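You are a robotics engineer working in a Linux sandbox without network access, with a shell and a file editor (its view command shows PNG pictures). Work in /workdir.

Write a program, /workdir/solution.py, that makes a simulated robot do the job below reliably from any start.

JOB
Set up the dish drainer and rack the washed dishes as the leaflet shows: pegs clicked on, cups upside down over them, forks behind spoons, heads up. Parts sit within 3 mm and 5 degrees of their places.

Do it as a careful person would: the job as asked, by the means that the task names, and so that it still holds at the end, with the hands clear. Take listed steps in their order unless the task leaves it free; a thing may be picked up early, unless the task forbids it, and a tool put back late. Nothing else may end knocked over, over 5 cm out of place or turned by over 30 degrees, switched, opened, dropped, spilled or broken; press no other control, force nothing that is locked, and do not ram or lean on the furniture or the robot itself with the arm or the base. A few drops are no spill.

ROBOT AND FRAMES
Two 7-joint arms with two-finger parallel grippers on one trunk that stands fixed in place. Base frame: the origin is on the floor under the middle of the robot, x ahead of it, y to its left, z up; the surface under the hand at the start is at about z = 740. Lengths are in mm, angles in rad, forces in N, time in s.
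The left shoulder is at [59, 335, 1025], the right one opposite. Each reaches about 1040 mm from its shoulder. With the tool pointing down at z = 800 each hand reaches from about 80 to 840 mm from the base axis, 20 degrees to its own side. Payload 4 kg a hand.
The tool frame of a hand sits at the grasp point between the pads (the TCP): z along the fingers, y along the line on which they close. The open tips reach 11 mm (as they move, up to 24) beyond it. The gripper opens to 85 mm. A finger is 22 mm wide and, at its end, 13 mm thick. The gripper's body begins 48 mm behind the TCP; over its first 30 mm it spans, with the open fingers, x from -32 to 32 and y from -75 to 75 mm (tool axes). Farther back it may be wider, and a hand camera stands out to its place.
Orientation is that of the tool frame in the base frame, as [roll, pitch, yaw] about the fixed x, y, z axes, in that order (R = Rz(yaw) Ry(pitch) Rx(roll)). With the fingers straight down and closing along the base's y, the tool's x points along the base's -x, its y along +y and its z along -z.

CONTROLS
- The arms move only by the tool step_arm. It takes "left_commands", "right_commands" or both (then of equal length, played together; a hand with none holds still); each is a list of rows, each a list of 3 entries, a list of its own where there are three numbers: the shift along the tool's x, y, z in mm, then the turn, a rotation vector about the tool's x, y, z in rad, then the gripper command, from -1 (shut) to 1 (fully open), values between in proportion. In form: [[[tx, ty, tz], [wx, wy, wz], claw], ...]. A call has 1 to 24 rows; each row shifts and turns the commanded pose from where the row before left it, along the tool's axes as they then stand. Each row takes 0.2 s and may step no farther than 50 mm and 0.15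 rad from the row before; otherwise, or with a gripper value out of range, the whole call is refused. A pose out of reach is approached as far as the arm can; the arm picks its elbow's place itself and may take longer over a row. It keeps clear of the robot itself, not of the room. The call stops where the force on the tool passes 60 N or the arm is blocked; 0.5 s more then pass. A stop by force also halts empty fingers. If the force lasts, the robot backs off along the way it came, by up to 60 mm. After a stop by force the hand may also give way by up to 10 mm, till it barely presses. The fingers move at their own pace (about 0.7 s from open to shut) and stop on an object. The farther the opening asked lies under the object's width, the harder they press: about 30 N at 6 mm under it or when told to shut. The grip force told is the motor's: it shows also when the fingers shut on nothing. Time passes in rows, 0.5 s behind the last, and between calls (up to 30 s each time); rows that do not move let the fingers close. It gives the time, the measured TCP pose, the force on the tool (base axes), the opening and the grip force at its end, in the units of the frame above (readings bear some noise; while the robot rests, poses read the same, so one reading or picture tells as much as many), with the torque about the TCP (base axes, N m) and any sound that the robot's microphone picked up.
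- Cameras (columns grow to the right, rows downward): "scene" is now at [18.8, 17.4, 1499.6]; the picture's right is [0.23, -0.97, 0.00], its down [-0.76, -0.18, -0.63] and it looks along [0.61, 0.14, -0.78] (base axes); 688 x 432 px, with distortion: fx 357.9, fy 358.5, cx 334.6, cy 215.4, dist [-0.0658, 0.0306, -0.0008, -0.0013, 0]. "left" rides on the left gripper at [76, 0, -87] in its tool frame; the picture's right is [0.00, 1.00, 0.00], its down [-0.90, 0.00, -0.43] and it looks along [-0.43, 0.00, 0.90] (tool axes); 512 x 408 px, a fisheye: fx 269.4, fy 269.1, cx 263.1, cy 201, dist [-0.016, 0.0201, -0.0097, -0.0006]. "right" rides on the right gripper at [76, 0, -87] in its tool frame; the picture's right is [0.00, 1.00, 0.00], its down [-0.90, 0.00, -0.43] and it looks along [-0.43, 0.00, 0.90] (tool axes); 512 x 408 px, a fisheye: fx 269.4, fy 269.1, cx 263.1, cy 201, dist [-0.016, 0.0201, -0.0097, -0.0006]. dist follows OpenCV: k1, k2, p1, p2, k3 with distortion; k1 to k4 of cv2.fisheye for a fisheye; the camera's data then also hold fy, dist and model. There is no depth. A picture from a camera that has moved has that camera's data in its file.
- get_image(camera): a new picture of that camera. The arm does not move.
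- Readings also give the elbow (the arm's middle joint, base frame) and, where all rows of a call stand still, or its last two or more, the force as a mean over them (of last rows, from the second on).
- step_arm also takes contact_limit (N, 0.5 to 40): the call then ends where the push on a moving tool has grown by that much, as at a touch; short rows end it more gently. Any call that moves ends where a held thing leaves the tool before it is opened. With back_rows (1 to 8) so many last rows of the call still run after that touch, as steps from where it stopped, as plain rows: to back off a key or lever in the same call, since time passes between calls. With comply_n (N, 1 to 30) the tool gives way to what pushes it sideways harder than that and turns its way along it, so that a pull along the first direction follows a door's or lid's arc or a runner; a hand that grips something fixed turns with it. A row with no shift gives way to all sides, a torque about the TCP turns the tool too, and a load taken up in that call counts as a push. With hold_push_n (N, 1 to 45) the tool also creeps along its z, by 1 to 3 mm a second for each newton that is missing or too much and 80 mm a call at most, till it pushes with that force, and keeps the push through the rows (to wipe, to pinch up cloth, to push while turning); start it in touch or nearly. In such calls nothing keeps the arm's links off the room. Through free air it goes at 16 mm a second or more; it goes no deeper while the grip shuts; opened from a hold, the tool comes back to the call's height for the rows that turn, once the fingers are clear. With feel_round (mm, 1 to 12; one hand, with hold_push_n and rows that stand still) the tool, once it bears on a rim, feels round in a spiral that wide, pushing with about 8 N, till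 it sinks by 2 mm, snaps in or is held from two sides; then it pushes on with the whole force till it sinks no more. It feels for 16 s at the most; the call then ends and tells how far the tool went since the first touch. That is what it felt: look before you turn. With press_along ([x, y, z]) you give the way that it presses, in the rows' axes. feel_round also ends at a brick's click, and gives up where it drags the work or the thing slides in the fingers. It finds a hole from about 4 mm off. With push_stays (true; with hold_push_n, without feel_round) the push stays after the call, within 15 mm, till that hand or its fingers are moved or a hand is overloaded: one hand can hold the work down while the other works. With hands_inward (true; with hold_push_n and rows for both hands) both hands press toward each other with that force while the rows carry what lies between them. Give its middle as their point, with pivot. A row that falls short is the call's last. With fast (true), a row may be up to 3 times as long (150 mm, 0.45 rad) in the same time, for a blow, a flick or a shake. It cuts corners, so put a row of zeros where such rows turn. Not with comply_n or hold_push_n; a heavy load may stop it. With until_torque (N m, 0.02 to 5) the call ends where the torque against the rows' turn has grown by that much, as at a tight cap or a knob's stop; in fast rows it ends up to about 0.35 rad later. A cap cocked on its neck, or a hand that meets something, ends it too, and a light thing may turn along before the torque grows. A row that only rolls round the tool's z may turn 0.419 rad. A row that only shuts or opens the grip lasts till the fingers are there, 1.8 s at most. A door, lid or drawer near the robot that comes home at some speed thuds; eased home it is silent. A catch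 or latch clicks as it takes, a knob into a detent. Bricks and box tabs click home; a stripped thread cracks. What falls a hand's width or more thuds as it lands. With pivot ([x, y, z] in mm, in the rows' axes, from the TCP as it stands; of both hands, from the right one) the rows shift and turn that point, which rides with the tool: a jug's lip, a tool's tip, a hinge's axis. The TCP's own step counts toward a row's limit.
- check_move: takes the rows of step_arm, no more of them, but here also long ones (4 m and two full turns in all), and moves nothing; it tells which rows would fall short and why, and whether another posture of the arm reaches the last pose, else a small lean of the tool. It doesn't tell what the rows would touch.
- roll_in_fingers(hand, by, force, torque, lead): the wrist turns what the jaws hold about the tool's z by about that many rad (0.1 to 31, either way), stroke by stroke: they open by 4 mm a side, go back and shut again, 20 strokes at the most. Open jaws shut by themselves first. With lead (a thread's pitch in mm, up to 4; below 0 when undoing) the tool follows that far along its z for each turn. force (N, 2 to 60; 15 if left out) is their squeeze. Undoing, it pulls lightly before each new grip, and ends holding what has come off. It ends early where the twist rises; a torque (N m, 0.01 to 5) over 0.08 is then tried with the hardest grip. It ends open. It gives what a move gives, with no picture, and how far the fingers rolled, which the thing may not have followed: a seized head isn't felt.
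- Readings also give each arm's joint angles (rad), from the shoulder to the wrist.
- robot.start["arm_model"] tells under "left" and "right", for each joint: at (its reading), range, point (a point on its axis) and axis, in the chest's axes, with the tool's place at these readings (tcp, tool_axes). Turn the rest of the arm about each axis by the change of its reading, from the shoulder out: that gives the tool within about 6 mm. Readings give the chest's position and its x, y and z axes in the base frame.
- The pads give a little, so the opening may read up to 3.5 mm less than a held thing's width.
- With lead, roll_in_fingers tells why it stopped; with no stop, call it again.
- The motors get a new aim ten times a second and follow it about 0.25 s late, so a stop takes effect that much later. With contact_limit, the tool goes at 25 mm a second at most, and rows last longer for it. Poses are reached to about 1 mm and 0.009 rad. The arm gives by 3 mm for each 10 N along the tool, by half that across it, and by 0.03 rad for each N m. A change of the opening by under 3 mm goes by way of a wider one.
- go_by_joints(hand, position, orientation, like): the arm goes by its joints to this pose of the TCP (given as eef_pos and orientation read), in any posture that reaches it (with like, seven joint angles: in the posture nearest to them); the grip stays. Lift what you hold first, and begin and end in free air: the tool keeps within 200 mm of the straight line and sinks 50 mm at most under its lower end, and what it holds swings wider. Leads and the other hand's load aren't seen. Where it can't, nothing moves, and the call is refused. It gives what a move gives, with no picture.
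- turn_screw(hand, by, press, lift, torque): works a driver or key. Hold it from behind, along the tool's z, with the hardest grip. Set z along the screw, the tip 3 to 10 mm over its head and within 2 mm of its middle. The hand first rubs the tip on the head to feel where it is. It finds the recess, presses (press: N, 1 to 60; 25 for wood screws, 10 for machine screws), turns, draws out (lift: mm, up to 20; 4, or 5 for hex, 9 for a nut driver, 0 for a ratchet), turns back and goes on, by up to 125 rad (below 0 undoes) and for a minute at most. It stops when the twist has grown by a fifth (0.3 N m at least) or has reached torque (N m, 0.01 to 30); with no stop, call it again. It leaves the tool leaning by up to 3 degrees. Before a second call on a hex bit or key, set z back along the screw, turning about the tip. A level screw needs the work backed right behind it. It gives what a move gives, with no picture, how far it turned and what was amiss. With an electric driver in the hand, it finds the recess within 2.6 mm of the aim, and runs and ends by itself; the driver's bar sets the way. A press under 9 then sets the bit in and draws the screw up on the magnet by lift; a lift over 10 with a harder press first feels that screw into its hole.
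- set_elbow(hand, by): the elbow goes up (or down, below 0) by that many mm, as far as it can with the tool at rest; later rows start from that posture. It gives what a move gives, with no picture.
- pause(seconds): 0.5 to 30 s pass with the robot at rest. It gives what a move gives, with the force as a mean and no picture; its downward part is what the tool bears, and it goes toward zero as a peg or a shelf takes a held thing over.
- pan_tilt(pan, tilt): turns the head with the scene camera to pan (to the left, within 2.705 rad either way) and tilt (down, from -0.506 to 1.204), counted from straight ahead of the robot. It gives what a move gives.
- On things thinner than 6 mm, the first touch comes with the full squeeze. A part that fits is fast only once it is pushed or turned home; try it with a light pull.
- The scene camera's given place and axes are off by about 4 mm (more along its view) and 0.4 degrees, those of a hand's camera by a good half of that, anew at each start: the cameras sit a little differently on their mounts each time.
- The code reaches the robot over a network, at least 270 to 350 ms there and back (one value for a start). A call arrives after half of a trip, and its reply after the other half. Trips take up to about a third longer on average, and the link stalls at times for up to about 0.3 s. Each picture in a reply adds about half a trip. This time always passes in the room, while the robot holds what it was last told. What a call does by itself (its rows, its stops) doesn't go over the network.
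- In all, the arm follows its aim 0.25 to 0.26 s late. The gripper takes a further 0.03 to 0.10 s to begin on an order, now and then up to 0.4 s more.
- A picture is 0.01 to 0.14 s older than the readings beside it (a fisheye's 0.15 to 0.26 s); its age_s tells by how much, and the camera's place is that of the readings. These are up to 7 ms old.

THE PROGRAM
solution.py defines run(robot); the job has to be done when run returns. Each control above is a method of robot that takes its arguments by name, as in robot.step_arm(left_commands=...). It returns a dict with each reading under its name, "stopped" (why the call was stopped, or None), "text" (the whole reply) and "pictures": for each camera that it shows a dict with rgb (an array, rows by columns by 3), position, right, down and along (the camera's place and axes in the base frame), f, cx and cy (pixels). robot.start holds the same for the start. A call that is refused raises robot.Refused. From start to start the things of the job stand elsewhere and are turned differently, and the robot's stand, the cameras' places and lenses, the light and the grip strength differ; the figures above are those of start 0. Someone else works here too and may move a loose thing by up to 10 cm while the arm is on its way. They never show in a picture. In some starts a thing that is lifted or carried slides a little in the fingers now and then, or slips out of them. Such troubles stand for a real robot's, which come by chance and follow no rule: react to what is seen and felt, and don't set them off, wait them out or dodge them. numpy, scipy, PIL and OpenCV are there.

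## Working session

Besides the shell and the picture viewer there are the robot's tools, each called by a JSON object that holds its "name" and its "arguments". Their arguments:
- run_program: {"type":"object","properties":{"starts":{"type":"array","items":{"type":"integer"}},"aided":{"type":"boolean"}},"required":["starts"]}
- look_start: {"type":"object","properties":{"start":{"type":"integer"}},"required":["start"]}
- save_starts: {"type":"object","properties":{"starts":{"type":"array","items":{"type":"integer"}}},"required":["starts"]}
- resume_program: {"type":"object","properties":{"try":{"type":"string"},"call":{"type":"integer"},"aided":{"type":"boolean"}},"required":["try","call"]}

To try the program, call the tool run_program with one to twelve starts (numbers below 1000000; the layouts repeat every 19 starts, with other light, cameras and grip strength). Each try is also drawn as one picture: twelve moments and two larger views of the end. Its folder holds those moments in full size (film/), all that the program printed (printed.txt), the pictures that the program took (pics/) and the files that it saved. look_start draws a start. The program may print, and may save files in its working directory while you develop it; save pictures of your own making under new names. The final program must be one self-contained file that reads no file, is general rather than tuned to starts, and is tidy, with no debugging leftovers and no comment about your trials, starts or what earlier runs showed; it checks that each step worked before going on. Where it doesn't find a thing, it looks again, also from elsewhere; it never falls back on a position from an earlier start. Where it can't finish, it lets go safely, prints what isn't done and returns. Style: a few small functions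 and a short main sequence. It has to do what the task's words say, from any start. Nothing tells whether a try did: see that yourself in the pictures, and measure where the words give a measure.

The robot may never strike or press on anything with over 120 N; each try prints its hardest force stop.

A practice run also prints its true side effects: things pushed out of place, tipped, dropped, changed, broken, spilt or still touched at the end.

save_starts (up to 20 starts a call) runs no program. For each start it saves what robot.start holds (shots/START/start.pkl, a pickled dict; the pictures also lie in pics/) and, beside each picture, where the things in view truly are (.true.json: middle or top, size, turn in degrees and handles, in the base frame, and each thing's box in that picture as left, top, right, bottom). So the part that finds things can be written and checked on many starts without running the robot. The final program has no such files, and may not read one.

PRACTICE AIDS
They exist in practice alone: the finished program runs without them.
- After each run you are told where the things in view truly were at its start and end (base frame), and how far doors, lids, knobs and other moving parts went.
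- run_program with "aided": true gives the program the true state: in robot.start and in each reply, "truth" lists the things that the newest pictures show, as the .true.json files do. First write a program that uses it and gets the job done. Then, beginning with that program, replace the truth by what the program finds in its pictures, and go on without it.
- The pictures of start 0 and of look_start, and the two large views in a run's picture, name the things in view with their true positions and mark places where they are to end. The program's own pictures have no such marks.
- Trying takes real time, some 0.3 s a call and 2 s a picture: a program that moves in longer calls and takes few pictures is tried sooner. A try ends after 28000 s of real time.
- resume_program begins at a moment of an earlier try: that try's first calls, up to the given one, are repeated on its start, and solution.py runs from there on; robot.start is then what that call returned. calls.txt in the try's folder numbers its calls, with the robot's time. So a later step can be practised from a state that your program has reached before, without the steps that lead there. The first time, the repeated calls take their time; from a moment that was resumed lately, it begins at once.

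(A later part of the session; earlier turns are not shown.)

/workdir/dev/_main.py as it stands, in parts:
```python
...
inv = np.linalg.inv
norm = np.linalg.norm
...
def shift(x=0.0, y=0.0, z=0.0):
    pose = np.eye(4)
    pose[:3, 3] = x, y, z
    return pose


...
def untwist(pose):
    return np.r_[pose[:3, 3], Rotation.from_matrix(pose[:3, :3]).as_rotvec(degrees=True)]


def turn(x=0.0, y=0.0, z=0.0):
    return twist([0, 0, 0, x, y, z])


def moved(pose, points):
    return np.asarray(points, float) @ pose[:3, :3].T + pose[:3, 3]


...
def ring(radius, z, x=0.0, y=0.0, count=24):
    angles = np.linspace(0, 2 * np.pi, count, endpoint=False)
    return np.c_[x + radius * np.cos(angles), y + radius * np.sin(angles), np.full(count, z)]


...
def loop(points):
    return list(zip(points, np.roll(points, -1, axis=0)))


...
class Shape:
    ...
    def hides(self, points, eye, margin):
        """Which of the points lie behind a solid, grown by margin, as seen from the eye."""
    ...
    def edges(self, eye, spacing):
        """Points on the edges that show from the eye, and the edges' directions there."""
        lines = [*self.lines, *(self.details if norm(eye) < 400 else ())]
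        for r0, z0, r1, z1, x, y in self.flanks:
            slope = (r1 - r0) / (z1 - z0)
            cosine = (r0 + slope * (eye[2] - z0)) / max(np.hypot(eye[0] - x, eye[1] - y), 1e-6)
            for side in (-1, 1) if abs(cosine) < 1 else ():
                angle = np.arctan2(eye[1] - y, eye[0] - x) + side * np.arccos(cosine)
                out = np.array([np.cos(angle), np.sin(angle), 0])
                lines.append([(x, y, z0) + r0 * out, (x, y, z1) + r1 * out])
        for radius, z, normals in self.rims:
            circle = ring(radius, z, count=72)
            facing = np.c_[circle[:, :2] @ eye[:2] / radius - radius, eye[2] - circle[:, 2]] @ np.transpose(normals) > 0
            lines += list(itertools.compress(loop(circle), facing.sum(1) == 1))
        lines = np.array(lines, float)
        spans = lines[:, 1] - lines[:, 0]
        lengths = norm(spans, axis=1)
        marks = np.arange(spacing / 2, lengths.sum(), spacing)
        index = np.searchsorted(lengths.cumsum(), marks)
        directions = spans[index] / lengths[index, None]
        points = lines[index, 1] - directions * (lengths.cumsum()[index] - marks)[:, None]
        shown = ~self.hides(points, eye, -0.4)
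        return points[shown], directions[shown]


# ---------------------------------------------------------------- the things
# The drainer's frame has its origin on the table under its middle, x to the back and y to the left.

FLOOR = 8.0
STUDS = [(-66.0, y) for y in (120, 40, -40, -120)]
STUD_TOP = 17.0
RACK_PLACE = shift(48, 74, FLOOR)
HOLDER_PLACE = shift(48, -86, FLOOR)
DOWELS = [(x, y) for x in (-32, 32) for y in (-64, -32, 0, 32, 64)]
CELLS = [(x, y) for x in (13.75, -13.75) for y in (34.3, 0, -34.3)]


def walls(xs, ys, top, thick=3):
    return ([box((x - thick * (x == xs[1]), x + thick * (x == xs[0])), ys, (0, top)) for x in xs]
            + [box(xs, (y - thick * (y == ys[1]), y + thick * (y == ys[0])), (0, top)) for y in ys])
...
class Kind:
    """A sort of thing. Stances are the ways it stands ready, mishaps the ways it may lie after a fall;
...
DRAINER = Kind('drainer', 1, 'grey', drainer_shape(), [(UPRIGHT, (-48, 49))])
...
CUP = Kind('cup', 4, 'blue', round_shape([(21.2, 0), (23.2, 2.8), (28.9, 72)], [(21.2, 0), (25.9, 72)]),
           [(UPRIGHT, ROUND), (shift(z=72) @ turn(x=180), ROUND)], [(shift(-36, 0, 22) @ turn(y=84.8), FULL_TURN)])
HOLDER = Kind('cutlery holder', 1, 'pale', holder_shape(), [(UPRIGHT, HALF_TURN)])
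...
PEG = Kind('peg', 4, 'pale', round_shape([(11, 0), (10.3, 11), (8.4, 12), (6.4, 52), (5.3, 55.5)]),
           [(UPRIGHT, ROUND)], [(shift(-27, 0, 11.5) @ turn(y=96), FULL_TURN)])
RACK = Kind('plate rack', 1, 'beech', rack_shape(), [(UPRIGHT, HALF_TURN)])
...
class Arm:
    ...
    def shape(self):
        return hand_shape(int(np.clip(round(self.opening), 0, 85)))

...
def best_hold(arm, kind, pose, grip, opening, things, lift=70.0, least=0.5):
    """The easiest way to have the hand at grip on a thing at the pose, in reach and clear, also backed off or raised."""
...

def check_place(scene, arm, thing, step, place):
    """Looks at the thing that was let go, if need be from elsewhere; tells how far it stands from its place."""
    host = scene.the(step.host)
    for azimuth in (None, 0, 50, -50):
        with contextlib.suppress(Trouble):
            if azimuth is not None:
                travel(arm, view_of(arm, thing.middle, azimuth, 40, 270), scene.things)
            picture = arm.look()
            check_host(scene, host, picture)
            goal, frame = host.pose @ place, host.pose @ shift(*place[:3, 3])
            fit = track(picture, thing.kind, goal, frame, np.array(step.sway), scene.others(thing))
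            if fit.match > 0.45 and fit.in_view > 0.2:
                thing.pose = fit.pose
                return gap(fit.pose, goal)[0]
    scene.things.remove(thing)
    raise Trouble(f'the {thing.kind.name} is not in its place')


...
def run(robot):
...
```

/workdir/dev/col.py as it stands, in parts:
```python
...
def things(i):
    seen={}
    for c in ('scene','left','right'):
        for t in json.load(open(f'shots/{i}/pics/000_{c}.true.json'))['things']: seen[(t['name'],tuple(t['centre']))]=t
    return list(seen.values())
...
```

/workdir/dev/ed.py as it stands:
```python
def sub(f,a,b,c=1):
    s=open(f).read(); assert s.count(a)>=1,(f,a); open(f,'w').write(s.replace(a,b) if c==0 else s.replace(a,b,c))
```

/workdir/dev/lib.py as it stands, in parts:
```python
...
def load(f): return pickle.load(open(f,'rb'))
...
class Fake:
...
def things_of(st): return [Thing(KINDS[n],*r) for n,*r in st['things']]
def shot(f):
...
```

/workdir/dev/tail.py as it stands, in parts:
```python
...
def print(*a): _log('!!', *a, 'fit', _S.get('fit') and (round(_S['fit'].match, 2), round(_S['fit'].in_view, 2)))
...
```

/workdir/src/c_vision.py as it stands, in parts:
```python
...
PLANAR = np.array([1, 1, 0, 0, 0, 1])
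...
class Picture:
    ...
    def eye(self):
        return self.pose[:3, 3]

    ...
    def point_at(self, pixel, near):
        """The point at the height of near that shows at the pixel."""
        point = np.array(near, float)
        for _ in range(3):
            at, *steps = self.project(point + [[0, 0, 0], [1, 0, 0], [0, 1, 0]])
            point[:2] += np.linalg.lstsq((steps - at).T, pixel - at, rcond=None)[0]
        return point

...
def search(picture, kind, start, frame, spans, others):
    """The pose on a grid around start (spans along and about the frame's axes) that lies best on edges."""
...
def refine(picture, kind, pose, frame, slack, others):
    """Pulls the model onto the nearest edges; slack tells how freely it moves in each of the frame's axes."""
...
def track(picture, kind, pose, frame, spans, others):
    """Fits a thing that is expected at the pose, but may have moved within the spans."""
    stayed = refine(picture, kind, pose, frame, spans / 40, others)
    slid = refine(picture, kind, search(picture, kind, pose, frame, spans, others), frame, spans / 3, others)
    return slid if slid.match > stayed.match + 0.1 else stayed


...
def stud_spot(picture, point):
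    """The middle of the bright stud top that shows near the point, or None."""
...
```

```bash
cd /workdir; for d in $(ls -d runs/* | tail -3); do echo == $d; cut -c1-220 $d/log.txt; done
```

```text
== runs/020_start1
[25 115s] calib 74 0.17 [-4.1 -1.3  0.3] [(0.4), (0.1)] [ 3.5  3.2 -1.2 -0.  -0.2 -0.2] tray [594.2  81.3] 1.14
[27 118s]   review
[29 133s]   review plate:- plate:1.1 plate:2.1 plate:1.6 plate:-
[31 138s]   review plate:1.3 plate:0.5 plate:1.0 plate:0.9 peg:- peg:- peg:3.0 peg:5.5 plate:1.7
[33 143s]   review plate:0.7 plate:0.7 plate:- plate:0.0 cup:2.2 fork:1.3! spoon:0.8 peg:1.3 peg:1.4 peg:2.9 peg:3.9 plate:0.9
[36 155s]   review cup:3.2 cup:1.9 cup:- cup:3.2 cutle:1.2 spoon:- fork:- spoon:4.5! spoon:1.1 spoon:- spoon:1.9 peg:- peg:3.2 peg:3.6 peg:- plate:-
[38 163s]   review cup:- cup:0.2 cup:3.3 cup:0.6 cutle:- spoon:2.0! fork:1.6 fork:3.6 spoon:0.5 spoon:1.5 spoon:0.8 peg:5.9 peg:2.1 peg:2.3 peg:4.3 plate:-
[38 163s] survey 22 61s
[38 163s] checkpoint real 141s
[38 163s] PLAN plate rack@[360. 202. 778.] left grasp 0 cost 0.8  None 1s
[43 184s]   review plate:0.6 peg:5.6 peg:5.4
[45 187s]   review plate:0.1 peg:0.2 peg:0.0
[50 196s]   closed 69.8 of 69 slide [ 0.6  0.  -0.7 -0.   0.1  0. ] F [-0.1 -0.2  0.5]
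[52 198s]   load [ 0.  0. -0. -0.  0. -0.] match 0.74 view 0.78 open 69.8
[56 230s]   load [ 0.  0.  0.  0.  0. -0.] match 0.71 view 0.78 open 69.8
[56 230s]   host [-0.1  0.  -0.   0.   0.   0. ] match 0.59 view 0.48
[59 257s]   seat True from [0.1 0.2 7.2] to [ 0.2 -0.3  0.2] 0.3deg F [-0.3  0.1 -1.1]
[62 260s]   host [-0.1  0.   0.   0.   0.   0. ] match 0.62 view 0.71
[62 260s]   place [ 0.  -0.5  0.  -0.  -0.   0.2] match 0.90 view 0.89 dr [0.2 0.1 0.1]
[62 260s] checkpoint real 246s
[62 260s] PLAN cutlery holder@[ 668. -186.  779.] right grasp 2 cost 0.5  None 3s
[68 282s]   review cutle:0.4 cup:- cup:0.7 cup:-
[70 284s]   review cutle:0.1 cup:- cup:0.2 cup:-
[75 294s]   closed 58.1 of 58 slide [ 0.4  0.   0.1 -0.   0.1 -0. ] F [ 0.4 -0.6 -0.2]
[77 295s]   load [ 0.2  0.5 -0.  -0.  -0.   0. ] match 0.78 view 0.76 open 58.1
[81 322s]   load [ 0.  0. -0. -0.  0.  0.] match 0.75 view 0.76 open 58.1
[81 322s]   host [ 0.  0.  0. -0.  0. -0.] match 0.68 view 0.43
[84 351s]   seat True from [-1.1  0.1 18.5] to [1.1 0.3 0.2] 0.2deg F [-1.3 -0.2  0.1]
[87 354s]   host [ 0.1  0.   0.  -0.  -0.  -0. ] match 0.77 view 0.46
[87 354s]   place [ 1.   0.3  0.  -0.   0.  -0. ] match 0.88 view 0.92 dr [-0.  -0.   0.2]
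[87 354s] checkpoint real 357s
[87 354s] CLEAR [(None, 79.0, ([ 200. ,  559.8, 1080. ])), (None, 68.5, ([644.6,  -3.7, 861.3]))]
[92 370s] FINISHED
== runs/020_start3
[26 108s] calib 76 0.2 [-5.7 -0.6  1. ] [(0.2), (0.2)] [ 7.3  3.6 -0.2 -0.  -0.5 -0.6] tray [591.7 142.3] 0.43
[28 112s]   review
[30 128s]   review plate:- plate:- plate:- plate:4.9
[32 132s]   review plate:4.4 plate:4.8 plate:4.0 plate:3.2 plate:-
[34 135s]   review plate:1.9 plate:2.2 plate:1.3 plate:- peg:- peg:1.6 peg:1.8 peg:1.8 plate:3.1
[37 149s]   review plate:- plate:- cup:GONE cup:2.0 cup:5.4 cup:3.4 cutle:8.2 fork:- spoon:2.4 spoon:2.6 spoon:3.1! fork:- fork:- peg:3.2 peg:4.7 peg:5.0 peg:4.9 plate:4.2
[39 156s]   review cup:3.8 cup:- cup:- cutle:4.3 fork:- spoon:- spoon:- fork:- fork:- fork:- peg:- peg:-
[41 161s]   review cup:3.9 cup:1.8 cup:2.0 cutle:- fork:3.5 spoon:1.7 spoon:1.1 fork:1.4 fork:1.6 fork:- peg:2.0 peg:1.9 peg:2.1 peg:2.0 plate:-
[43 167s]   review cup:- cup:1.2 cup:2.9 cutle:- fork:2.8 spoon:1.5 spoon:9.2! fork:1.4 fork:2.9 fork:2.1! peg:1.9 peg:1.8 peg:2.2
[46 178s]   review plate:- plate:- plate:- plate:- cup:- cup:- cup:- cutle:- fork:- spoon:- fork:- fork:- fork:- spoon:- peg:- peg:- peg:- peg:- plate:-
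[48 187s]   review cup:2.2 cup:2.4 cup:2.7 cutle:2.4 fork:- spoon:1.1 fork:8.1! fork:0.7 fork:1.8 spoon:- peg:- peg:1.1 peg:- peg:2.2 cup:5.5
[48 187s] survey 22 88s
[48 187s] checkpoint real 163s
[48 187s] PLAN plate rack@[417. 223. 778.] left grasp 0 cost 1.0  None 1s
[53 208s]   review plate:2.8 peg:7.2 peg:6.4
[55 211s]   review plate:0.5 peg:0.5 peg:0.5
[58 218s]   closed 70.0 of 69 slide [ 0.1  0.  -0.4 -0.  -0.1  0. ] F [-0.7 -0.3  0.5]
[60 219s]   load [ 0.1  0.   0.  -0.   0.1 -0. ] match 0.59 view 0.78 open 70.0
[64 250s]   load [ 0.7  0.   0.6  0.  -0.5 -0. ] match 0.60 view 0.79 open 70.0
[64 250s]   host [ 0.1 -0.   0.  -0.  -0.  -0. ] match 0.55 view 0.49
[67 276s]   seat True from [-1.1 -0.5  8.1] to [-0.1  0.1 -0.1] 0.2deg F [-0.2 -0.7 -0.5]
[70 279s]   host [ 0. -0.  0. -0. -0. -0.] match 0.54 view 0.70
[70 279s]   place [-0. -0.  0.  0. -0.  0.] match 0.87 view 0.89 dr [-0.2  0.2 -0.2]
[70 279s] checkpoint real 269s
[70 279s] PLAN cutlery holder@[ 788. -166.  779.] right grasp 3 cost 0.9  None 1s
[76 301s]   review cutle:2.7
[78 303s]   review cutle:0.1
[84 313s]   closed 58.1 of 58 slide [-0.6  0.  -0.3  0.  -0.   0. ] F [0.1 0.1 0.4]
[86 314s]   load [ 0.  0.  0. -0. -0.  0.] match 0.59 view 0.70 open 58.1
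[90 343s]   load [ 0.  0.  0.  0. -0.  0.] match 0.63 view 0.71 open 58.1
[90 343s]   host [-0.1 -0.   0.  -0.   0.   0. ] match 0.50 view 0.44
[93 371s]   seat False from [-0.1 -0.2 19.6] to [-0.1 -0.5 13.6] 0.4deg F [-0.3 -0.1 -2.1]
[96 374s]   load [ 0.  0.  0.  0. -0.  0.] match 0.63 view 0.71 open 58.1
[96 374s]   host [-1.2  1.4  0.  -0.   0.   0.4] match 0.52 view 0.42
[99 405s]   seat False from [-0.  -0.  20.1] to [-0.2  0.3 15.5] 0.4deg F [-0.7  0.5 -0.4]
[102 408s]   load [-0.  0. -0.  0.  0.  0.] match 0.60 view 0.71 open 58.1
[102 408s]   host [ 0.  0.  0. -0.  0. -0.] match 0.54 view 0.43
[105 439s]   seat False from [-0.5 -0.2 19.1] to [ 0.1  0.4 15.3] 0.3deg F [-0.6  0.1 -0.2]
[108 442s]   load [-0.  0. -0.  0.  0. -0.] match 0.60 view 0.71 open 58.1
[108 442s]   host [ 0. -0.  0. -0. -0. -0.] match 0.50 view 0.44
[111 465s]   seat False from [ 0.1  0.1 19.3] to [ 0.4  0.1 15.2] 0.2deg F [ 0.  -0.5  0. ]
[114 468s]   load [-0.  0. -0.  0.  0. -0.] match 0.59 view 0.70 open 58.1
[114 468s]   host [ 0.  0.  0. -0.  0. -0.] match 0.54 view 0.43
[117 497s]   seat False from [-0.1  0.  18.8] to [ 0.4  0.2 15.3] 0.3deg F [-0.1 -0.6  0.2]
[120 499s]   load [-0.  0. -0.  0.  0. -0.] match 0.57 view 0.70 open 58.1
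[120 499s]   host [ 0.  0.  0. -0.  0. -0.] match 0.54 view 0.42
[123 532s]   seat False from [ 0.1  0.5 18.8] to [ 0.2  0.3 15.3] 0.3deg F [-0.4 -0.3 -0.7]
[124 534s] !! Trying again: the cutlery holder does not go into its place. fit ((0.54), (0.42))
[124 534s] CLEAR [(None, 78.9, ([ 199.8,  560.3, 1080. ])), ('cutlery holder', 58.1, ([639.9,  52.4, 849.5]))]
[126 536s] !! Trying again: there is no room to set the cutlery holder down. fit ((0.54), (0.42))
[126 536s] CLEAR [(None, 78.9, ([ 199.9,  560.3, 1080. ])), ('cutlery holder', 58.1, ([639.9,  52.5, 849.7]))]
[128 539s] !! Trying again: there is no room to set the cutlery holder down. fit ((0.54), (0.42))
[128 539s] CLEAR [(None, 78.9, ([ 199.9,  560.3, 1080. ])), ('cutlery holder', 58.1, ([639.9,  52.5, 849.7]))]
[130 542s] !! Trying again: there is no room to set the cutlery holder down. fit ((0.54), (0.42))
[130 542s] CLEAR [(None, 78.9, ([ 199.9,  560.3, 1080. ])), ('cutlery holder', 58.1, ([639.9,  52.5, 849.7]))]
[132 545s] !! Trying again: there is no room to set the cutlery holder down. fit ((0.54), (0.42))
[132 545s] CLEAR [(None, 78.9, ([ 199.9,  560.3, 1080. ])), ('cutlery holder', 58.1, ([639.9,  52.5, 849.7]))]
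[134 548s] !! Trying again: there is no room to set the cutlery holder down. fit ((0.54), (0.42))
[134 548s] CLEAR [(None, 78.9, ([ 199.9,  560.3, 1080. ])), ('cutlery holder', 58.1, ([639.9,  52.5, 849.7]))]
[136 551s] !! Trying again: there is no room to set the cutlery holder down. fit ((0.54), (0.42))
[136 551s] CLEAR [(None, 78.9, ([ 199.9,  560.3, 1080. ])), ('cutlery holder', 58.1, ([639.9,  52.5, 849.7]))]
[138 554s] !! Trying again: there is no room to set the cutlery holder down. fit ((0.54), (0.42))
[138 554s] Traceback (most recent call last):
  File "solution.py", line 1576, in run
    if n < _COUNT and step.kind.name not in _SKIP: fill(sc, step, place); n += 1
                                                   ~~~~^^^^^^^^^^^^^^^^^
  File "solution.py", line 1537, in g
    r = f(*a, **k)
  File "solution.py", line 1458, in fill
    raise Trouble(f'a {step.kind.name} could not be put in its place')
<run_path>.Trouble: a cutlery holder could not be put in its place

== runs/020_start8
[25 97s] calib 78 2.03 [-1.5 -1.1  0.3] [(0.2), (0.2)] [ 2.9  1.2  2.6 -0.  -0.1 -0.1] tray [734.4  59.6] 0.16
[27 100s]   review
[29 117s]   review plate:- plate:- plate:1.5 plate:2.5
[31 122s]   review plate:2.0 plate:2.5 plate:0.9 plate:0.9 plate:2.1
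[33 126s]   review plate:- plate:1.8 plate:1.5 cup:- spoon:2.9! spoon:3.2 peg:2.1 peg:2.4 peg:3.0 peg:2.3 plate:0.8
[36 141s]   review cup:1.5 cup:3.0 cup:- cup:1.5 cutle:5.9 spoon:- spoon:- fork:- spoon:- spoon:- fork:- peg:- peg:- peg:2.2 peg:-
[38 146s]   review cup:0.6 cup:GONE cup:2.6 cup:0.8 cutle:- spoon:1.6 spoon:2.8! fork:3.7 spoon:3.9 spoon:- fork:3.5 peg:0.4 peg:0.3 peg:0.8 peg:1.5 plate:-
[40 151s]   review cup:0.9 cup:0.9 cup:0.7 cutle:- spoon:1.2 fork:1.4 fork:5.8 spoon:5.7! spoon:1.2 fork:1.4 peg:3.7 peg:2.6 peg:2.9
[43 162s]   review plate:- plate:- plate:- plate:- cup:- cup:- cup:- cutle:- spoon:- fork:- fork:- fork:- spoon:- fork:- peg:5.0 peg:- peg:- peg:- plate:-
[45 172s]   review plate:- cup:- cup:- cup:- spoon:1.7! fork:- fork:5.3 fork:5.3! spoon:- fork:1.0 peg:- peg:1.3 peg:3.5 peg:3.5 plate:- cup:-
[48 186s]   review cup:0.8 cup:- cup:1.0 cutle:0.8 fork:- fork:- fork:- spoon:- spoon:- fork:- peg:- peg:- peg:1.7 peg:- cup:1.8
[48 186s] survey 22 99s
[48 186s] checkpoint real 172s
[48 186s] PLAN plate rack@[525. 178. 778.] left grasp 1 cost 0.4  None 1s
[53 204s]   review plate:0.4 peg:-
[55 206s]   review plate:0.2 peg:-
[59 214s]   closed 70.2 of 69 slide [-0.3  0.   0.2  0.   0.3  0. ] F [-0.3 -0.3 -0.7]
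[61 216s]   load [ 0.  0.  0. -0.  0.  0.] match 0.67 view 0.76 open 70.2
[65 238s]   load [ 0.   0.   0.  -0.   0.1  0. ] match 0.73 view 0.76 open 70.2
[65 238s]   host [-0.  0.  0.  0. -0. -0.] match 0.82 view 0.43
[68 261s]   seat True from [ 1.1 -0.5  7.5] to [-0.4 -0.1  0.3] 0.4deg F [ 0.8  0.8 -0.1]
[71 264s]   host [-0.  0.  0. -0.  0. -0.] match 0.80 view 0.61
[71 264s]   place [-0. -0.  0.  0. -0.  0.] match 0.82 view 0.90 dr [-0.2  0.   0.5]
[71 264s] checkpoint real 262s
[71 264s] PLAN cutlery holder@[ 922. -281.  779.] right grasp 7 cost 3.5  None 1s
[76 283s]   review cutle:0.3 cup:-
[78 285s]   review cutle:0.4 cup:-
[82 293s]   closed 38.3 of 38 slide [ 0.2  0.   0.2 -0.   0.1  0. ] F [ 0.2 -0.9 -0.5]
[84 294s]   load [-1.2  0.5  0.6 -0.   1.  -0. ] match 0.84 view 0.68 open 38.3
[88 316s]   load [-0.  0. -0. -0. -0. -0.] match 0.80 view 0.68 open 38.3
[88 316s]   host [ 0.  0.  0.  0. -0.  0.] match 0.79 view 0.23
[91 336s]   seat True from [-1.2 -1.3 20. ] to [ 0.6 -0.8 -1.1] 0.5deg F [-0.4  0.1  0.4]
[94 339s]   host [-0.  0.  0.  0.  0. -0.] match 0.73 view 0.38
[94 339s]   place [ 0.2 -0.7 -0.  -0.  -0.  -0.2] match 0.82 view 0.78 dr [ 0.8  0.1 -1. ]
[94 339s] checkpoint real 346s
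[94 339s] CLEAR [(None, 79.0, ([ 199.8,  560.3, 1079.6])), (None, 50.2, ([736.7, -26.7, 878.8]))]
[97 350s] FINISHED
```

```bash
cd /workdir; cat dev/show.py dev/lib.py dev/t4.py; ls runs/020_start3 | head -80
```

```text
from lib import *
run=glob.glob(f'runs/{int(sys.argv[1]):03d}_*')
run=[r for r in run if len(run)==1 or r.endswith('start'+sys.argv[2])][0]
args=sys.argv[2+(len(glob.glob(run[:8]+'*'))>1):]
files=sorted(glob.glob(run+'/p0*.pkl')+glob.glob(run+'/p1*.pkl'))
if len(args)==1 and '-' in args[0]:
    lo,hi=map(int,args[0].split('-')); files=[f for f in files if lo<=int(f[-8:-4])<=hi]
else: files=[f for f in files if str(int(f[-8:-4])) in args]
ims=[]; s=2 if len(files)<=1 else 1.4 if len(files)<=4 else 1
for f in files:
    p=shot(f); im=overlay(p,[t for t in p.things if t.kind is not LEAFLET],s,spacing=4)
    im=cv2.resize(im,(int(512*s),int(408*s)))
    cv2.putText(im,f[-8:-4]+' '+p.rec['side']+' '+' '.join(w for w in p.rec['where'] if w!='g'),(5,18),0,.55,(255,255,0),2); ims.append(im)
save('out/a.png',grid(ims,min(len(ims),2 if len(ims)<=4 else 3 if len(ims)<=9 else 4)))
import glob,pickle,json,time,sys
_src=''.join(open(f).read() for f in sorted(glob.glob('/workdir/src/[a-y]_*.py')))
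open('/workdir/dev/_main.py','w').write(_src)
from _main import *
np.set_printoptions(suppress=True,linewidth=170,precision=2)
def load(f): return pickle.load(open(f,'rb'))
def save(f,im): cv2.imwrite(f,np.ascontiguousarray(im[...,::-1]))
def grid(ims,n):
    ims=list(ims)
    while len(ims)%n: ims.append(ims[0]*0)
    return np.vstack([np.hstack(ims[i:i+n]) for i in range(0,len(ims),n)])
def overlay(pic,things,s=2,others=None,spacing=2.5):
    im=cv2.resize(pic.data['rgb'],None,fx=s,fy=s,interpolation=cv2.INTER_CUBIC)
    for t in things:
        P,_,_=pic.outline(t.kind.shape,t.pose,[o for o in (things if others is None else others) if o is not t],spacing)
        col={'fork':(255,0,0),'spoon':(0,0,255),'peg':(255,0,255)}.get(t.kind.name,(0,255,0))
        for u,v in (pic.project(P)+.5)*s-.5: cv2.circle(im,(int(round(u)),int(round(v))),0 if s<1.3 else 1,col,-1)
    return im
def truth(i):
    seen={}
    for c in ('scene','left','right'):
        for t in json.load(open(f'/workdir/shots/{i}/pics/000_{c}.true.json'))['things']: seen[(t['name'],tuple(t['centre']))]=t
    return list(seen.values())
KINDS={k.name:k for k in (DRAINER,LEAFLET,PLATE,CUP,HOLDER,FORK,SPOON,PEG,RACK)}
class Fake:
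    Refused=KeyError
    def __init__(s,i=0): s.start=load(f'/workdir/shots/{i}/start.pkl')
def things_of(st): return [Thing(KINDS[n],*r) for n,*r in st['things']]
def shot(f):
    d=load(f); d['data']['rgb']=cv2.imdecode(d['data']['rgb'],1)
    p=Picture(d['data'],d['pose'],d['tool'] is not None and (hand_shape(int(np.clip(round(d['opening']),0,85))),d['tool']) or None)
    p.rec=d; p.things=things_of(d['state']); p.load=p.held=None
    if d['side']!='scene':
        a=d['state']['arms'][d['side']=='right']
        if a[3] is not None: p.load=p.things[a[3]]; p.held=a[4]; p.load.pose=d['tool']@a[4]
    return p
from lib import *
D=things_of(load('runs/019_start2/ck0449.pkl'))[0].pose
for f in ['010_start2/p0046','010_start2/p0070','010_start2/p0095','011_start2/p0120','011_start2/p0144','011_start2/p0167','019_start2/p0466','019_start2/p0472','019_start2/p0489','019_start2/p0495','019_start2/p0524','019_start2/p0563']:
    p=shot(f'runs/{f}.pkl'); t=p.things[0]; out=[]; t0=time.time()
    for off in ((0,0),(1.2,-1.2),(4,5)):
        r=track(p,DRAINER,D@shift(*off),shift(*t.middle),PLANAR*np.repeat([12,3],3),p.things[1:]); out.append(f'{untwist(inv(D)@r.pose)[[0,1,5]].round(1)} {r.match:.2f}')
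    print(f[-5:],*out,round(r.in_view,2),round((time.time()-t0)/3,1))
for n in (462,485,508,511,524,543,563):
    p=shot(f'runs/019_start2/p0{n}.pkl'); t=p.load; tool=p.rec['tool']
    r=track(p,CUP,t.pose,tool,np.array([9,.5,9,.5,12,.5]),[o for o in p.things if o is not t]); print(n,untwist(inv(tool)@r.pose@inv(t.pose)@tool).round(1),round(r.match,2))
calls.txt
ck0048.pkl
ck0070.pkl
film
film.png
log.txt
p0004.pkl
p0006.pkl
p0008.pkl
p0010.pkl
p0014.pkl
p0018.pkl
p0020.pkl
p0022.pkl
p0025.pkl
p0028.pkl
p0030.pkl
p0032.pkl
p0034.pkl
p0037.pkl
p0039.pkl
p0041.pkl
p0043.pkl
p0046.pkl
p0048.pkl
p0053.pkl
p0055.pkl
p0060.pkl
p0064.pkl
p0070.pkl
p0076.pkl
p0078.pkl
p0086.pkl
p0090.pkl
p0096.pkl
p0102.pkl
p0108.pkl
p0114.pkl
p0120.pkl
pics
printed.txt
solution.py
```

```bash
cd /workdir; python dev/show.py 20 3 64 90 96 102
```

```text
(no output)
```

View /workdir/out/a.png

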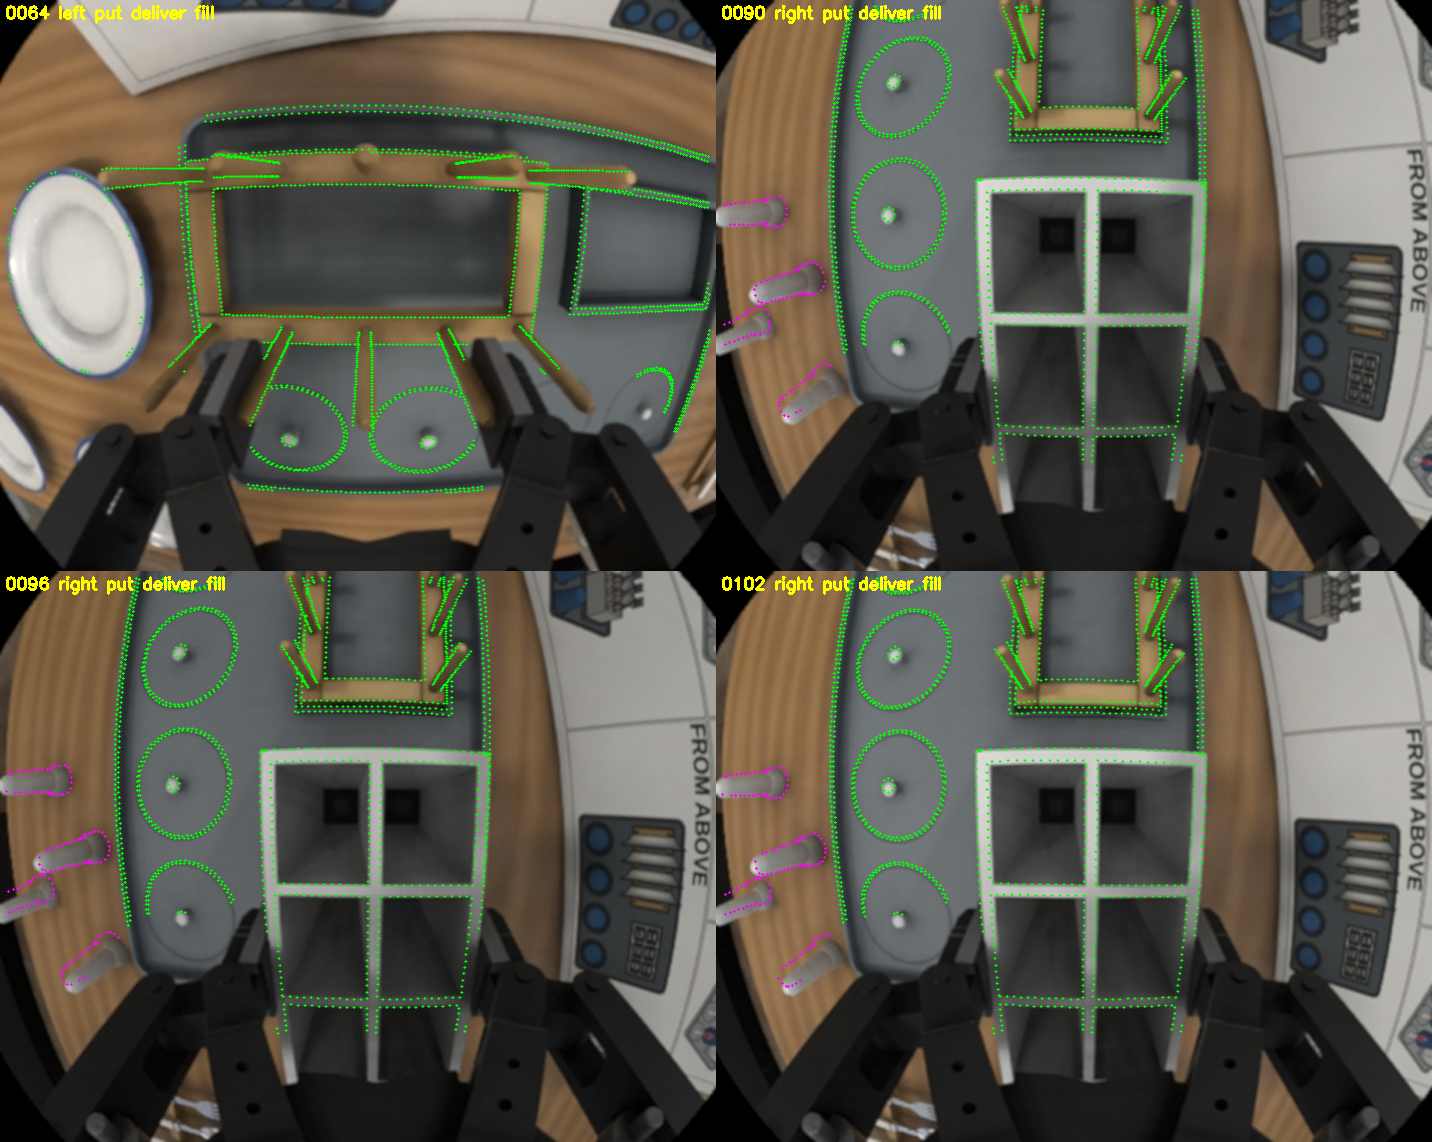

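```bash
cd /workdir; cat > dev/t5.py <<'E'
from lib import *
import cProfile,pstats
def go():
    p=shot('runs/020_start3/p0096.pkl'); t=p.things[0]
    t0=time.time(); r=track(p,DRAINER,t.pose,shift(*t.middle),PLANAR*np.repeat([12,3],3),p.things[1:]); print(time.time()-t0)
    t=p.load; t0=time.time(); r=track(p,t.kind,t.pose,p.rec['tool'],np.array([9,.5,9,.5,12,.5]),[o for o in p.things if o is not t]); print(time.time()-t0)
    arm=Arm(Fake(3),'right'); t0=time.time()
    h=best_hold(arm,t.kind,p.things[0].pose@HOLDER_PLACE,inv(p.held),68,[o for o in p.things if o is not t]); print(time.time()-t0)
cProfile.run('go()','/tmp/p'); pstats.Stats('/tmp/p').sort_stats('tottime').print_stats(10)
E
python dev/t5.py 2>&1 | cut -c1-150; sed -n 88,96p runs/020_start3/calls.txt | cut -c1-250
```

```text
1.1568400859832764
20.121190071105957
0.08679986000061035
Mon Dec 21 16:09:57 2026    /tmp/p

         143183 function calls (143175 primitive calls) in 21.440 seconds

   Ordered by: internal time
   List reduced from 303 to 10 due to restriction <10>

   ncalls  tottime  percall  cumtime  percall filename:lineno(function)
     2806    6.234    0.002    6.237    0.002 /workdir/dev/_main.py:51(moved)
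      492    4.603    0.009    9.487    0.019 /workdir/dev/_main.py:365(project)
        2    3.190    1.595   20.123   10.061 /workdir/dev/_main.py:471(search)
     4585    2.802    0.001    2.802    0.001 {method 'reduce' of 'numpy.ufunc' objects}
      320    1.338    0.004    1.338    0.004 {remap}
      169    0.497    0.003    0.969    0.006 /workdir/dev/_main.py:137(hides)
     7881    0.233    0.000    0.233    0.000 {built-in method numpy.asarray}


88 340.9 s go_by_joints
89 342.8 s step_arm
90 343.1 s get_image
91 368.2 s step_arm
92 369.9 s step_arm
93 371.3 s step_arm
94 372.8 s step_arm
95 374.1 s step_arm
96 374.4 s get_image
```

```bash
cd /workdir; cat dev/ed.py; cat > /tmp/e.py <<'E'
import sys; sys.path.insert(0,'dev')
from ed import sub
A='src/a_geometry.py'; B='src/b_models.py'; C='src/c_vision.py'
sub(A,'''        shown = ~self.hides(points, eye, -0.4)
        return points[shown], directions[shown]
''','''        shown = ~self.hides(points, eye, -0.4)
        return points[shown], directions[shown]


class Assembly(Shape):
    """Parts, each a (shape, pose), that move as one."""

    def __init__(self, parts):
        super().__init__([moved(pose, solid) for shape, pose in parts for solid in shape.solids])
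        self.parts = parts

    def edges(self, eye, spacing):
        found = [(pose, *shape.edges(moved(inv(pose), eye), spacing)) for shape, pose in self.parts]
        points = np.concatenate([moved(pose, points) for pose, points, _ in found])
        directions = np.concatenate([directions @ pose[:3, :3].T for pose, _, directions in found])
        shown = ~self.hides(points, eye, -0.4)
        return points[shown], directions[shown]
''')
sub(C,'''    slid = refine(picture, kind, search(picture, kind, pose, frame, spans, others), frame, spans / 3, others)
''','''    start = search(picture, kind, pose, frame, spans * (spans > 1), others)
    slid = refine(picture, kind, start, frame, spans / 3, others)
''')
E
python /tmp/e.py
cat > dev/t6.py <<'E'
from lib import *
import _main as M
mode=sys.argv[1]
def rim(inset,z=18):
    return ([((x, -153, z), (x, 153, z)) for x in (inset - 110, 110 - inset)] + [((-98, y, z), (98, y, z)) for y in (inset - 165, 165 - inset)])
tall, low = ((14.6, 81.4), (-143.6, -28.4), 23), ((5.5, 90.5), (-2.5, 150.5), 12)
studs = [line for x, y in STUDS for line in loop(ring(4, STUD_TOP, x, y))]
S=DRAINER.shape
if 'n' in mode: S.details=[]
if 'b' in mode: S.details=list(S.details)+rim(0,0)
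if 's' in mode: S.details=list(S.details)+studs*3
if 't' in mode: S.lines=rim(0)+studs
files=[f for r in ('010_start2','011_start2','014_start2','016_start2','017_start2','018_start2','019_start2','020_start1','020_start3','020_start8') for f in sorted(glob.glob(f'runs/{r}/p0*.pkl'))]
D2=things_of(load('runs/019_start2/ck0449.pkl'))[0].pose
sel=[f for f in files if {'put','check_place'}&set(load(f)['where'])]
sel=[f for i,f in enumerate(sel) if '020' in f[:9] and i%2==0 or i%3==0]
E=[]
for f in sel:
    p=shot(f); t=p.things[0]
    D=D2 if 'start2' in f else things_of(load(sorted(glob.glob(f[:-10]+'/ck*'))[0]))[0].pose
    parts=[x for x in p.things if x.placed and x.kind in ((DRAINER,RACK,HOLDER,PEG,CUP) if 'a' in mode else (DRAINER,))]
    k=Kind('a',1,'grey',Assembly([(x.kind.shape,inv(t.pose)@x.pose) for x in parts]),[])
    out=[];t0=time.time();e=[]
    for off in ((0,0,0),(1.2,-1.2,0),(-2,-1,.6),(4,5,-1)):
        r=track(p,k,D@shift(*off[:2])@turn(z=off[2]),shift(*t.middle),PLANAR*np.repeat([12,3],3),[x for x in p.things if x not in parts]); v=untwist(inv(D)@r.pose)[[0,1,5]]
        out.append(f'{v.round(1)} {r.match:.2f}'); e.append(norm(v*(1,1,2)))
    E.append(e)
    if 'v' in mode: print(f[5:],p.load and p.load.kind.name[:4],len(parts),*out,round(r.in_view,2),round((time.time()-t0)/4,1),flush=True)
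E=np.array(E); print(mode,len(E),'mean',E.mean(0),'p90',np.percentile(E,90,axis=0),'max',E.max(0))
E
(python dev/t6.py x > /tmp/o1 &  python dev/t6.py anv > /tmp/o2; wait); cat /tmp/o1 /tmp/o2
```

```text
def sub(f,a,b,c=1):
    s=open(f).read(); assert s.count(a)>=1,(f,a); open(f,'w').write(s.replace(a,b) if c==0 else s.replace(a,b,c))
x 24 mean [0.13 1.45 1.86 2.14] p90 [0.09 2.3  3.2  3.65] max [1.88 3.48 3.74 6.71]
010_start2/p0046.pkl plat 1 [-0.1  0.   0. ] 0.77 [-0.2  0.1  0.1] 0.75 [-0.1  0.   0.1] 0.74 [-0.1  0.1  0.1] 0.75 0.62 0.5
010_start2/p0078.pkl None 2 [0.4 1.1 0.1] 0.85 [0.4 1.1 0.1] 0.85 [0.4 1.1 0.1] 0.86 [ 0.   1.4 -0.4] 0.78 0.33 1.0
011_start2/p0120.pkl peg 4 [-0.1  0.   0. ] 0.62 [-0.7 -0.   0. ] 0.70 [-0.6 -0.   0.1] 0.70 [-0.6 -0.   0.1] 0.70 0.5 2.2
011_start2/p0152.pkl None 5 [-0.6  0.1  0.3] 0.70 [-0.6  0.1  0.3] 0.70 [-0.6  0.1  0.3] 0.70 [-0.6  0.1  0.3] 0.70 0.66 1.8
011_start2/p0193.pkl plat 7 [-0.  -0.1  0. ] 0.82 [ 0.4 -0.7  0.5] 0.81 [ 0.1 -0.6  0.3] 0.84 [-0.1 -0.5  0.1] 0.84 0.49 1.5
017_start2/p0249.pkl plat 7 [0. 0. 0.] 0.78 [0.2 0.2 0. ] 0.79 [0.  0.2 0.2] 0.78 [0.2 0.2 0.1] 0.78 0.6 1.5
017_start2/p0277.pkl plat 7 [0. 0. 0.] 0.77 [0.2 0.2 0. ] 0.79 [-0.   0.1  0.2] 0.79 [-0.2  0.   0.4] 0.78 0.6 1.6
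017_start2/p0307.pkl fork 7 [-0.2 -0.  -0. ] 0.93 [-0.6 -1.3  0. ] 0.95 [-2.  -1.   0.6] 0.00 [-2.1 -2.   1.8] 0.90 0.01 1.5
017_start2/p0341.pkl None 7 [-0. -0. -0.] 0.89 [ 0.  -0.  -0.1] 0.89 [ 0.2  0.2 -0.2] 0.89 [-0.1 -0.1 -0. ] 0.89 0.14 2.4
018_start2/p0389.pkl spoo 7 [0. 0. 0.] 0.00 [ 1.  -1.2 -0. ] 0.89 [-2.  -1.   0.6] 0.00 [ 1.3  3.5 -0.8] 0.98 0.01 1.2
019_start2/p0423.pkl None 7 [ 0.1 -0.   0. ] 0.86 [ 0.4 -0.1 -0.1] 0.87 [-0.1 -0.5  0.3] 0.85 [ 0.3 -0.2  0. ] 0.88 0.24 2.8
019_start2/p0466.pkl cup 7 [0.1 0.  0. ] 0.79 [0.2 0.1 0.2] 0.83 [0.3 0.2 0.1] 0.84 [0.3 0.2 0.1] 0.83 0.4 2.6
019_start2/p0495.pkl None 8 [ 0.1 -0.  -0. ] 0.61 [ 1.4 -0.9  0.9] 0.58 [ 1.5 -0.8  0.8] 0.57 [ 1.6 -0.8  0.8] 0.58 0.4 3.7
019_start2/p0563.pkl cup 10 [ 2.8 -1.7  0.5] 0.56 [ 2.8 -1.8  0.5] 0.56 [ 3.  -0.7  0.4] 0.51 [ 3.  -1.9  0.3] 0.56 0.38 3.4
020_start1/p0062.pkl None 1 [-0.  0.  0.] 0.68 [-0.1  0.3  0.1] 0.69 [-0.1  0.2  0.2] 0.67 [-0.1  0.3  0.1] 0.68 0.79 0.8
020_start1/p0087.pkl None 2 [0.1 0.1 0. ] 0.81 [ 0.3  0.5 -0.2] 0.85 [ 0.3  0.4 -0. ] 0.81 [ 0.4  0.5 -0.1] 0.82 0.34 1.5
020_start3/p0064.pkl plat 1 [ 0.1 -0.1 -0. ] 0.80 [ 0.5 -0.3 -0.1] 0.79 [ 0.5 -0.3 -0.1] 0.79 [ 0.5 -0.3 -0.1] 0.80 0.63 0.8
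020_start3/p0070.pkl None 1 [ 0.1 -0.1  0. ] 0.67 [ 1.1 -1.2 -0. ] 0.71 [ 0.8 -0.6 -0.1] 0.74 [ 0.8 -0.6 -0.1] 0.74 0.76 0.7
020_start3/p0096.pkl cutl 2 [-1.3 -0.8  0.4] 0.82 [-1.3 -0.8  0.5] 0.79 [-1.4 -0.7  0.4] 0.84 [-1.4 -0.7  0.3] 0.84 0.39 1.4
020_start3/p0108.pkl cutl 2 [-1.4 -0.7 -0.1] 0.83 [-1.4 -0.7 -0.1] 0.83 [-1.  -1.   0.3] 0.80 [-1.1 -1.   0.2] 0.82 0.41 1.4
020_start3/p0114.pkl cutl 2 [-1.5 -0.1 -0.1] 0.82 [-0.1 -1.4  1.4] 0.74 [-1.1 -0.5  0.3] 0.83 [-1.2 -0.4  0.3] 0.83 0.4 1.4
020_start3/p0120.pkl cutl 2 [-0.5 -1.1  0.8] 0.72 [-1.  -0.7  0.4] 0.80 [-1.1 -0.7  0.4] 0.81 [-1.1 -0.6  0.3] 0.82 0.39 1.2
020_start8/p0071.pkl None 1 [-0. -0. -0.] 0.94 [-0.2  0.  -0.1] 0.97 [-0.2  0.  -0.1] 0.97 [-0.2  0.  -0.1] 0.97 0.67 0.5
020_start8/p0094.pkl None 2 [ 0. -0. -0.] 0.82 [ 0.6 -0.3  0.4] 0.83 [ 0.5 -0.4  0.4] 0.83 [ 0.5 -0.2  0.3] 0.84 0.76 0.9
anv 24 mean [0.57 1.14 1.13 1.27] p90 [1.71 2.26 2.48 3.25] max [3.44 3.47 3.17 4.65]
```

```bash
cd /workdir; cat > dev/t7.py <<'E'
from lib import *
for r in sys.argv[1:]:
    D=things_of(load(sorted(glob.glob(f'runs/{r}/ck*'))[0]))[0].pose; print(r)
    for f in sorted(glob.glob(f'runs/{r}/p0*.pkl')):
        d=load(f)
        if not {'put','check_place','calibrate'}&set(d['where']): continue
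        p=shot(f); out=[]
        if 'calibrate' in d['where']:
            a=load(sorted(glob.glob(f'runs/{r}/ck*'))[0])['arms'][d['side']=='right']; p.pose=shift(*a[1])@d['tool']@a[0]
        for x,y in STUDS:
            P=moved(D,(x,y,STUD_TOP)); s=stud_spot(p,P)
            out.append('-' if s is None else str((p.point_at(s,P)-P)[:2].round(1)))
        print(f[-8:-4],d['side'],d['where'][0][:5],*out,p.eye.round())
E
python dev/t7.py 020_start3 020_start1 020_start8
```

```text
020_start3
0006 left calib [-0.1 -0.5] [0.1 0.4] [-0.  0.] - [466.  67. 980.]
0008 left calib [-0.2  0.1] [-0.2  0.2] [ 0.3 -0. ] [0.1 0.2] [ 536.  143. 1081.]
0010 left calib - [ 0.  -0.5] [-0.2 -0.1] [-0.1 -0. ] [626. 104. 968.]
0014 left calib [0.4 0.1] [-0.3  0. ] [ 0.2 -0. ] [-0.  -0.1] [533. 263. 970.]
0018 right calib - [-0.2  0.3] [0.1 0.2] [-0.1 -0.2] [437. 190. 985.]
0020 right calib [0.3 0.2] [-0.2  0.6] [ 0.1 -0.2] [-0.1  0.1] [ 533.  146. 1088.]
0022 right calib [-0.1 -0.3] [ 0.1 -0.1] [ 0.3 -0.2] [ 0.3 -0. ] [584. 198. 974.]
0025 right calib [-0.2 -0.2] [-0.1  0.4] [-0.1 -0.1] [-0.1  0. ] [583.  29. 975.]
0064 left put [ 0.4 -0.8] [ 0.4 -0.9] - [ 0.7 -0.7] [668. 217. 925.]
0070 left check [ 0.8 -0.8] [ 0.6 -0.9] - [ 0.6 -0.8] [658. 215. 945.]
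0090 right put - [-0.6 -1.1] [-0.8 -1.3] [-0.9 -1. ] [638. 100. 953.]
0096 right put - [-1.2 -1.5] [-1.3 -1.4] [-1.3 -1.5] [638. 100. 954.]
0102 right put - [-1.1 -1.2] [-1.1 -1.4] [-1.  -1.3] [638. 102. 954.]
0108 right put - [-0.8 -1.6] [-1.  -1.7] [-0.9 -1.6] [637. 102. 953.]
0114 right put - [-1. -1.] [-1.2 -1.1] [-1.1 -1.3] [637. 103. 954.]
0120 right put - [-0.9 -1.4] [-1.1 -1.5] [-1.1 -1.3] [637. 102. 954.]
020_start1
0006 left calib [0.3 0.2] [-0.3  0.1] [-0.  -0.1] - [456.  11. 981.]
0008 left calib [ 0.2 -0.3] [0.1 0.2] [0.  0.2] [ 0.1 -0.4] [ 535.   82. 1085.]
0010 left calib - [-0.1  0.1] [-0.1 -0.2] [0.  0.1] [622.  33. 972.]
0014 left calib [-0.  0.] [-0.1 -0.2] [0.3 0.3] [0.  0.3] [549. 204. 972.]
0017 right calib - [-0.1 -0.1] [ 0.2 -0.2] [-0.1 -0.1] [442. 130. 985.]
0019 right calib [-0.1 -0.1] [-0. -0.] [0.2 0.3] [0.1 0. ] [ 536.   81. 1087.]
0021 right calib [0.  0.1] [-0.2 -0. ] [-0.3  0.3] - [612. 150. 972.]
0024 right calib [ 0.2 -0.4] [0.  0.1] [ 0.4 -0. ] [-0.1 -0. ] [576. -30. 975.]
0056 left put [-0.5  0.3] [-0.6 -0.1] - [-0.3 -0.4] [667. 154. 929.]
0062 left check [-0.8  0.1] [-0.4 -0.1] - [-0.2 -0.6] [659. 156. 948.]
0081 right put - [0.2 0.4] [0.1 0.2] [-0.6  0.1] [644.  72. 936.]
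0087 right check - [0.3 0.4] [-0.2  0.3] [-0.2  0.4] [644.  73. 947.]
020_start8
0006 left calib [ 0.1 -0. ] [ 0.3 -0.1] [-0.3 -0.2] - [599. -15. 986.]
0008 left calib [0.4 0. ] [0.1 0.1] [-0.  0.] [-0.6  0.1] [ 674.   60. 1088.]
0010 left calib [-0.5  0.3] [-0.  0.] [0.1 0.1] [0.4 0. ] [740.  27. 975.]
0013 left calib [-0. -0.] - [-0.1 -0. ] [-0.  -0.2] [676. 185. 975.]
0016 right calib [13.8  7. ] [-0.4  0.1] [-0.1 -0. ] [-0.2  0.2] [587. 125. 982.]
0018 right calib [0.1 0. ] [ 0.1 -0.1] [0.1 0.1] [-0.1 -0.3] [ 670.   61. 1086.]
0020 right calib [-0.2 -0.3] [-0.  0.] [0.2 0. ] [-0.3  0.3] [684.  72. 973.]
0023 right calib [-0.3  0.2] [-0.3  0.4] [0.2 0.1] [ 0.3 -0.5] [697. -60. 972.]
0065 left put [-0.1  0.4] - [-9.1 10.7] - [791. 133. 941.]
0071 left check [-0.5 -0.7] [-0.2  0. ] - - [776. 133. 959.]
0088 right put [-0.1 -0.2] [13.6 15.7] - - [775. -24. 988.]
0094 right check [ 0.2 -0.8] - [-0.3 -0.1] [-0.1 -0.4] [749. -27. 992.]
```

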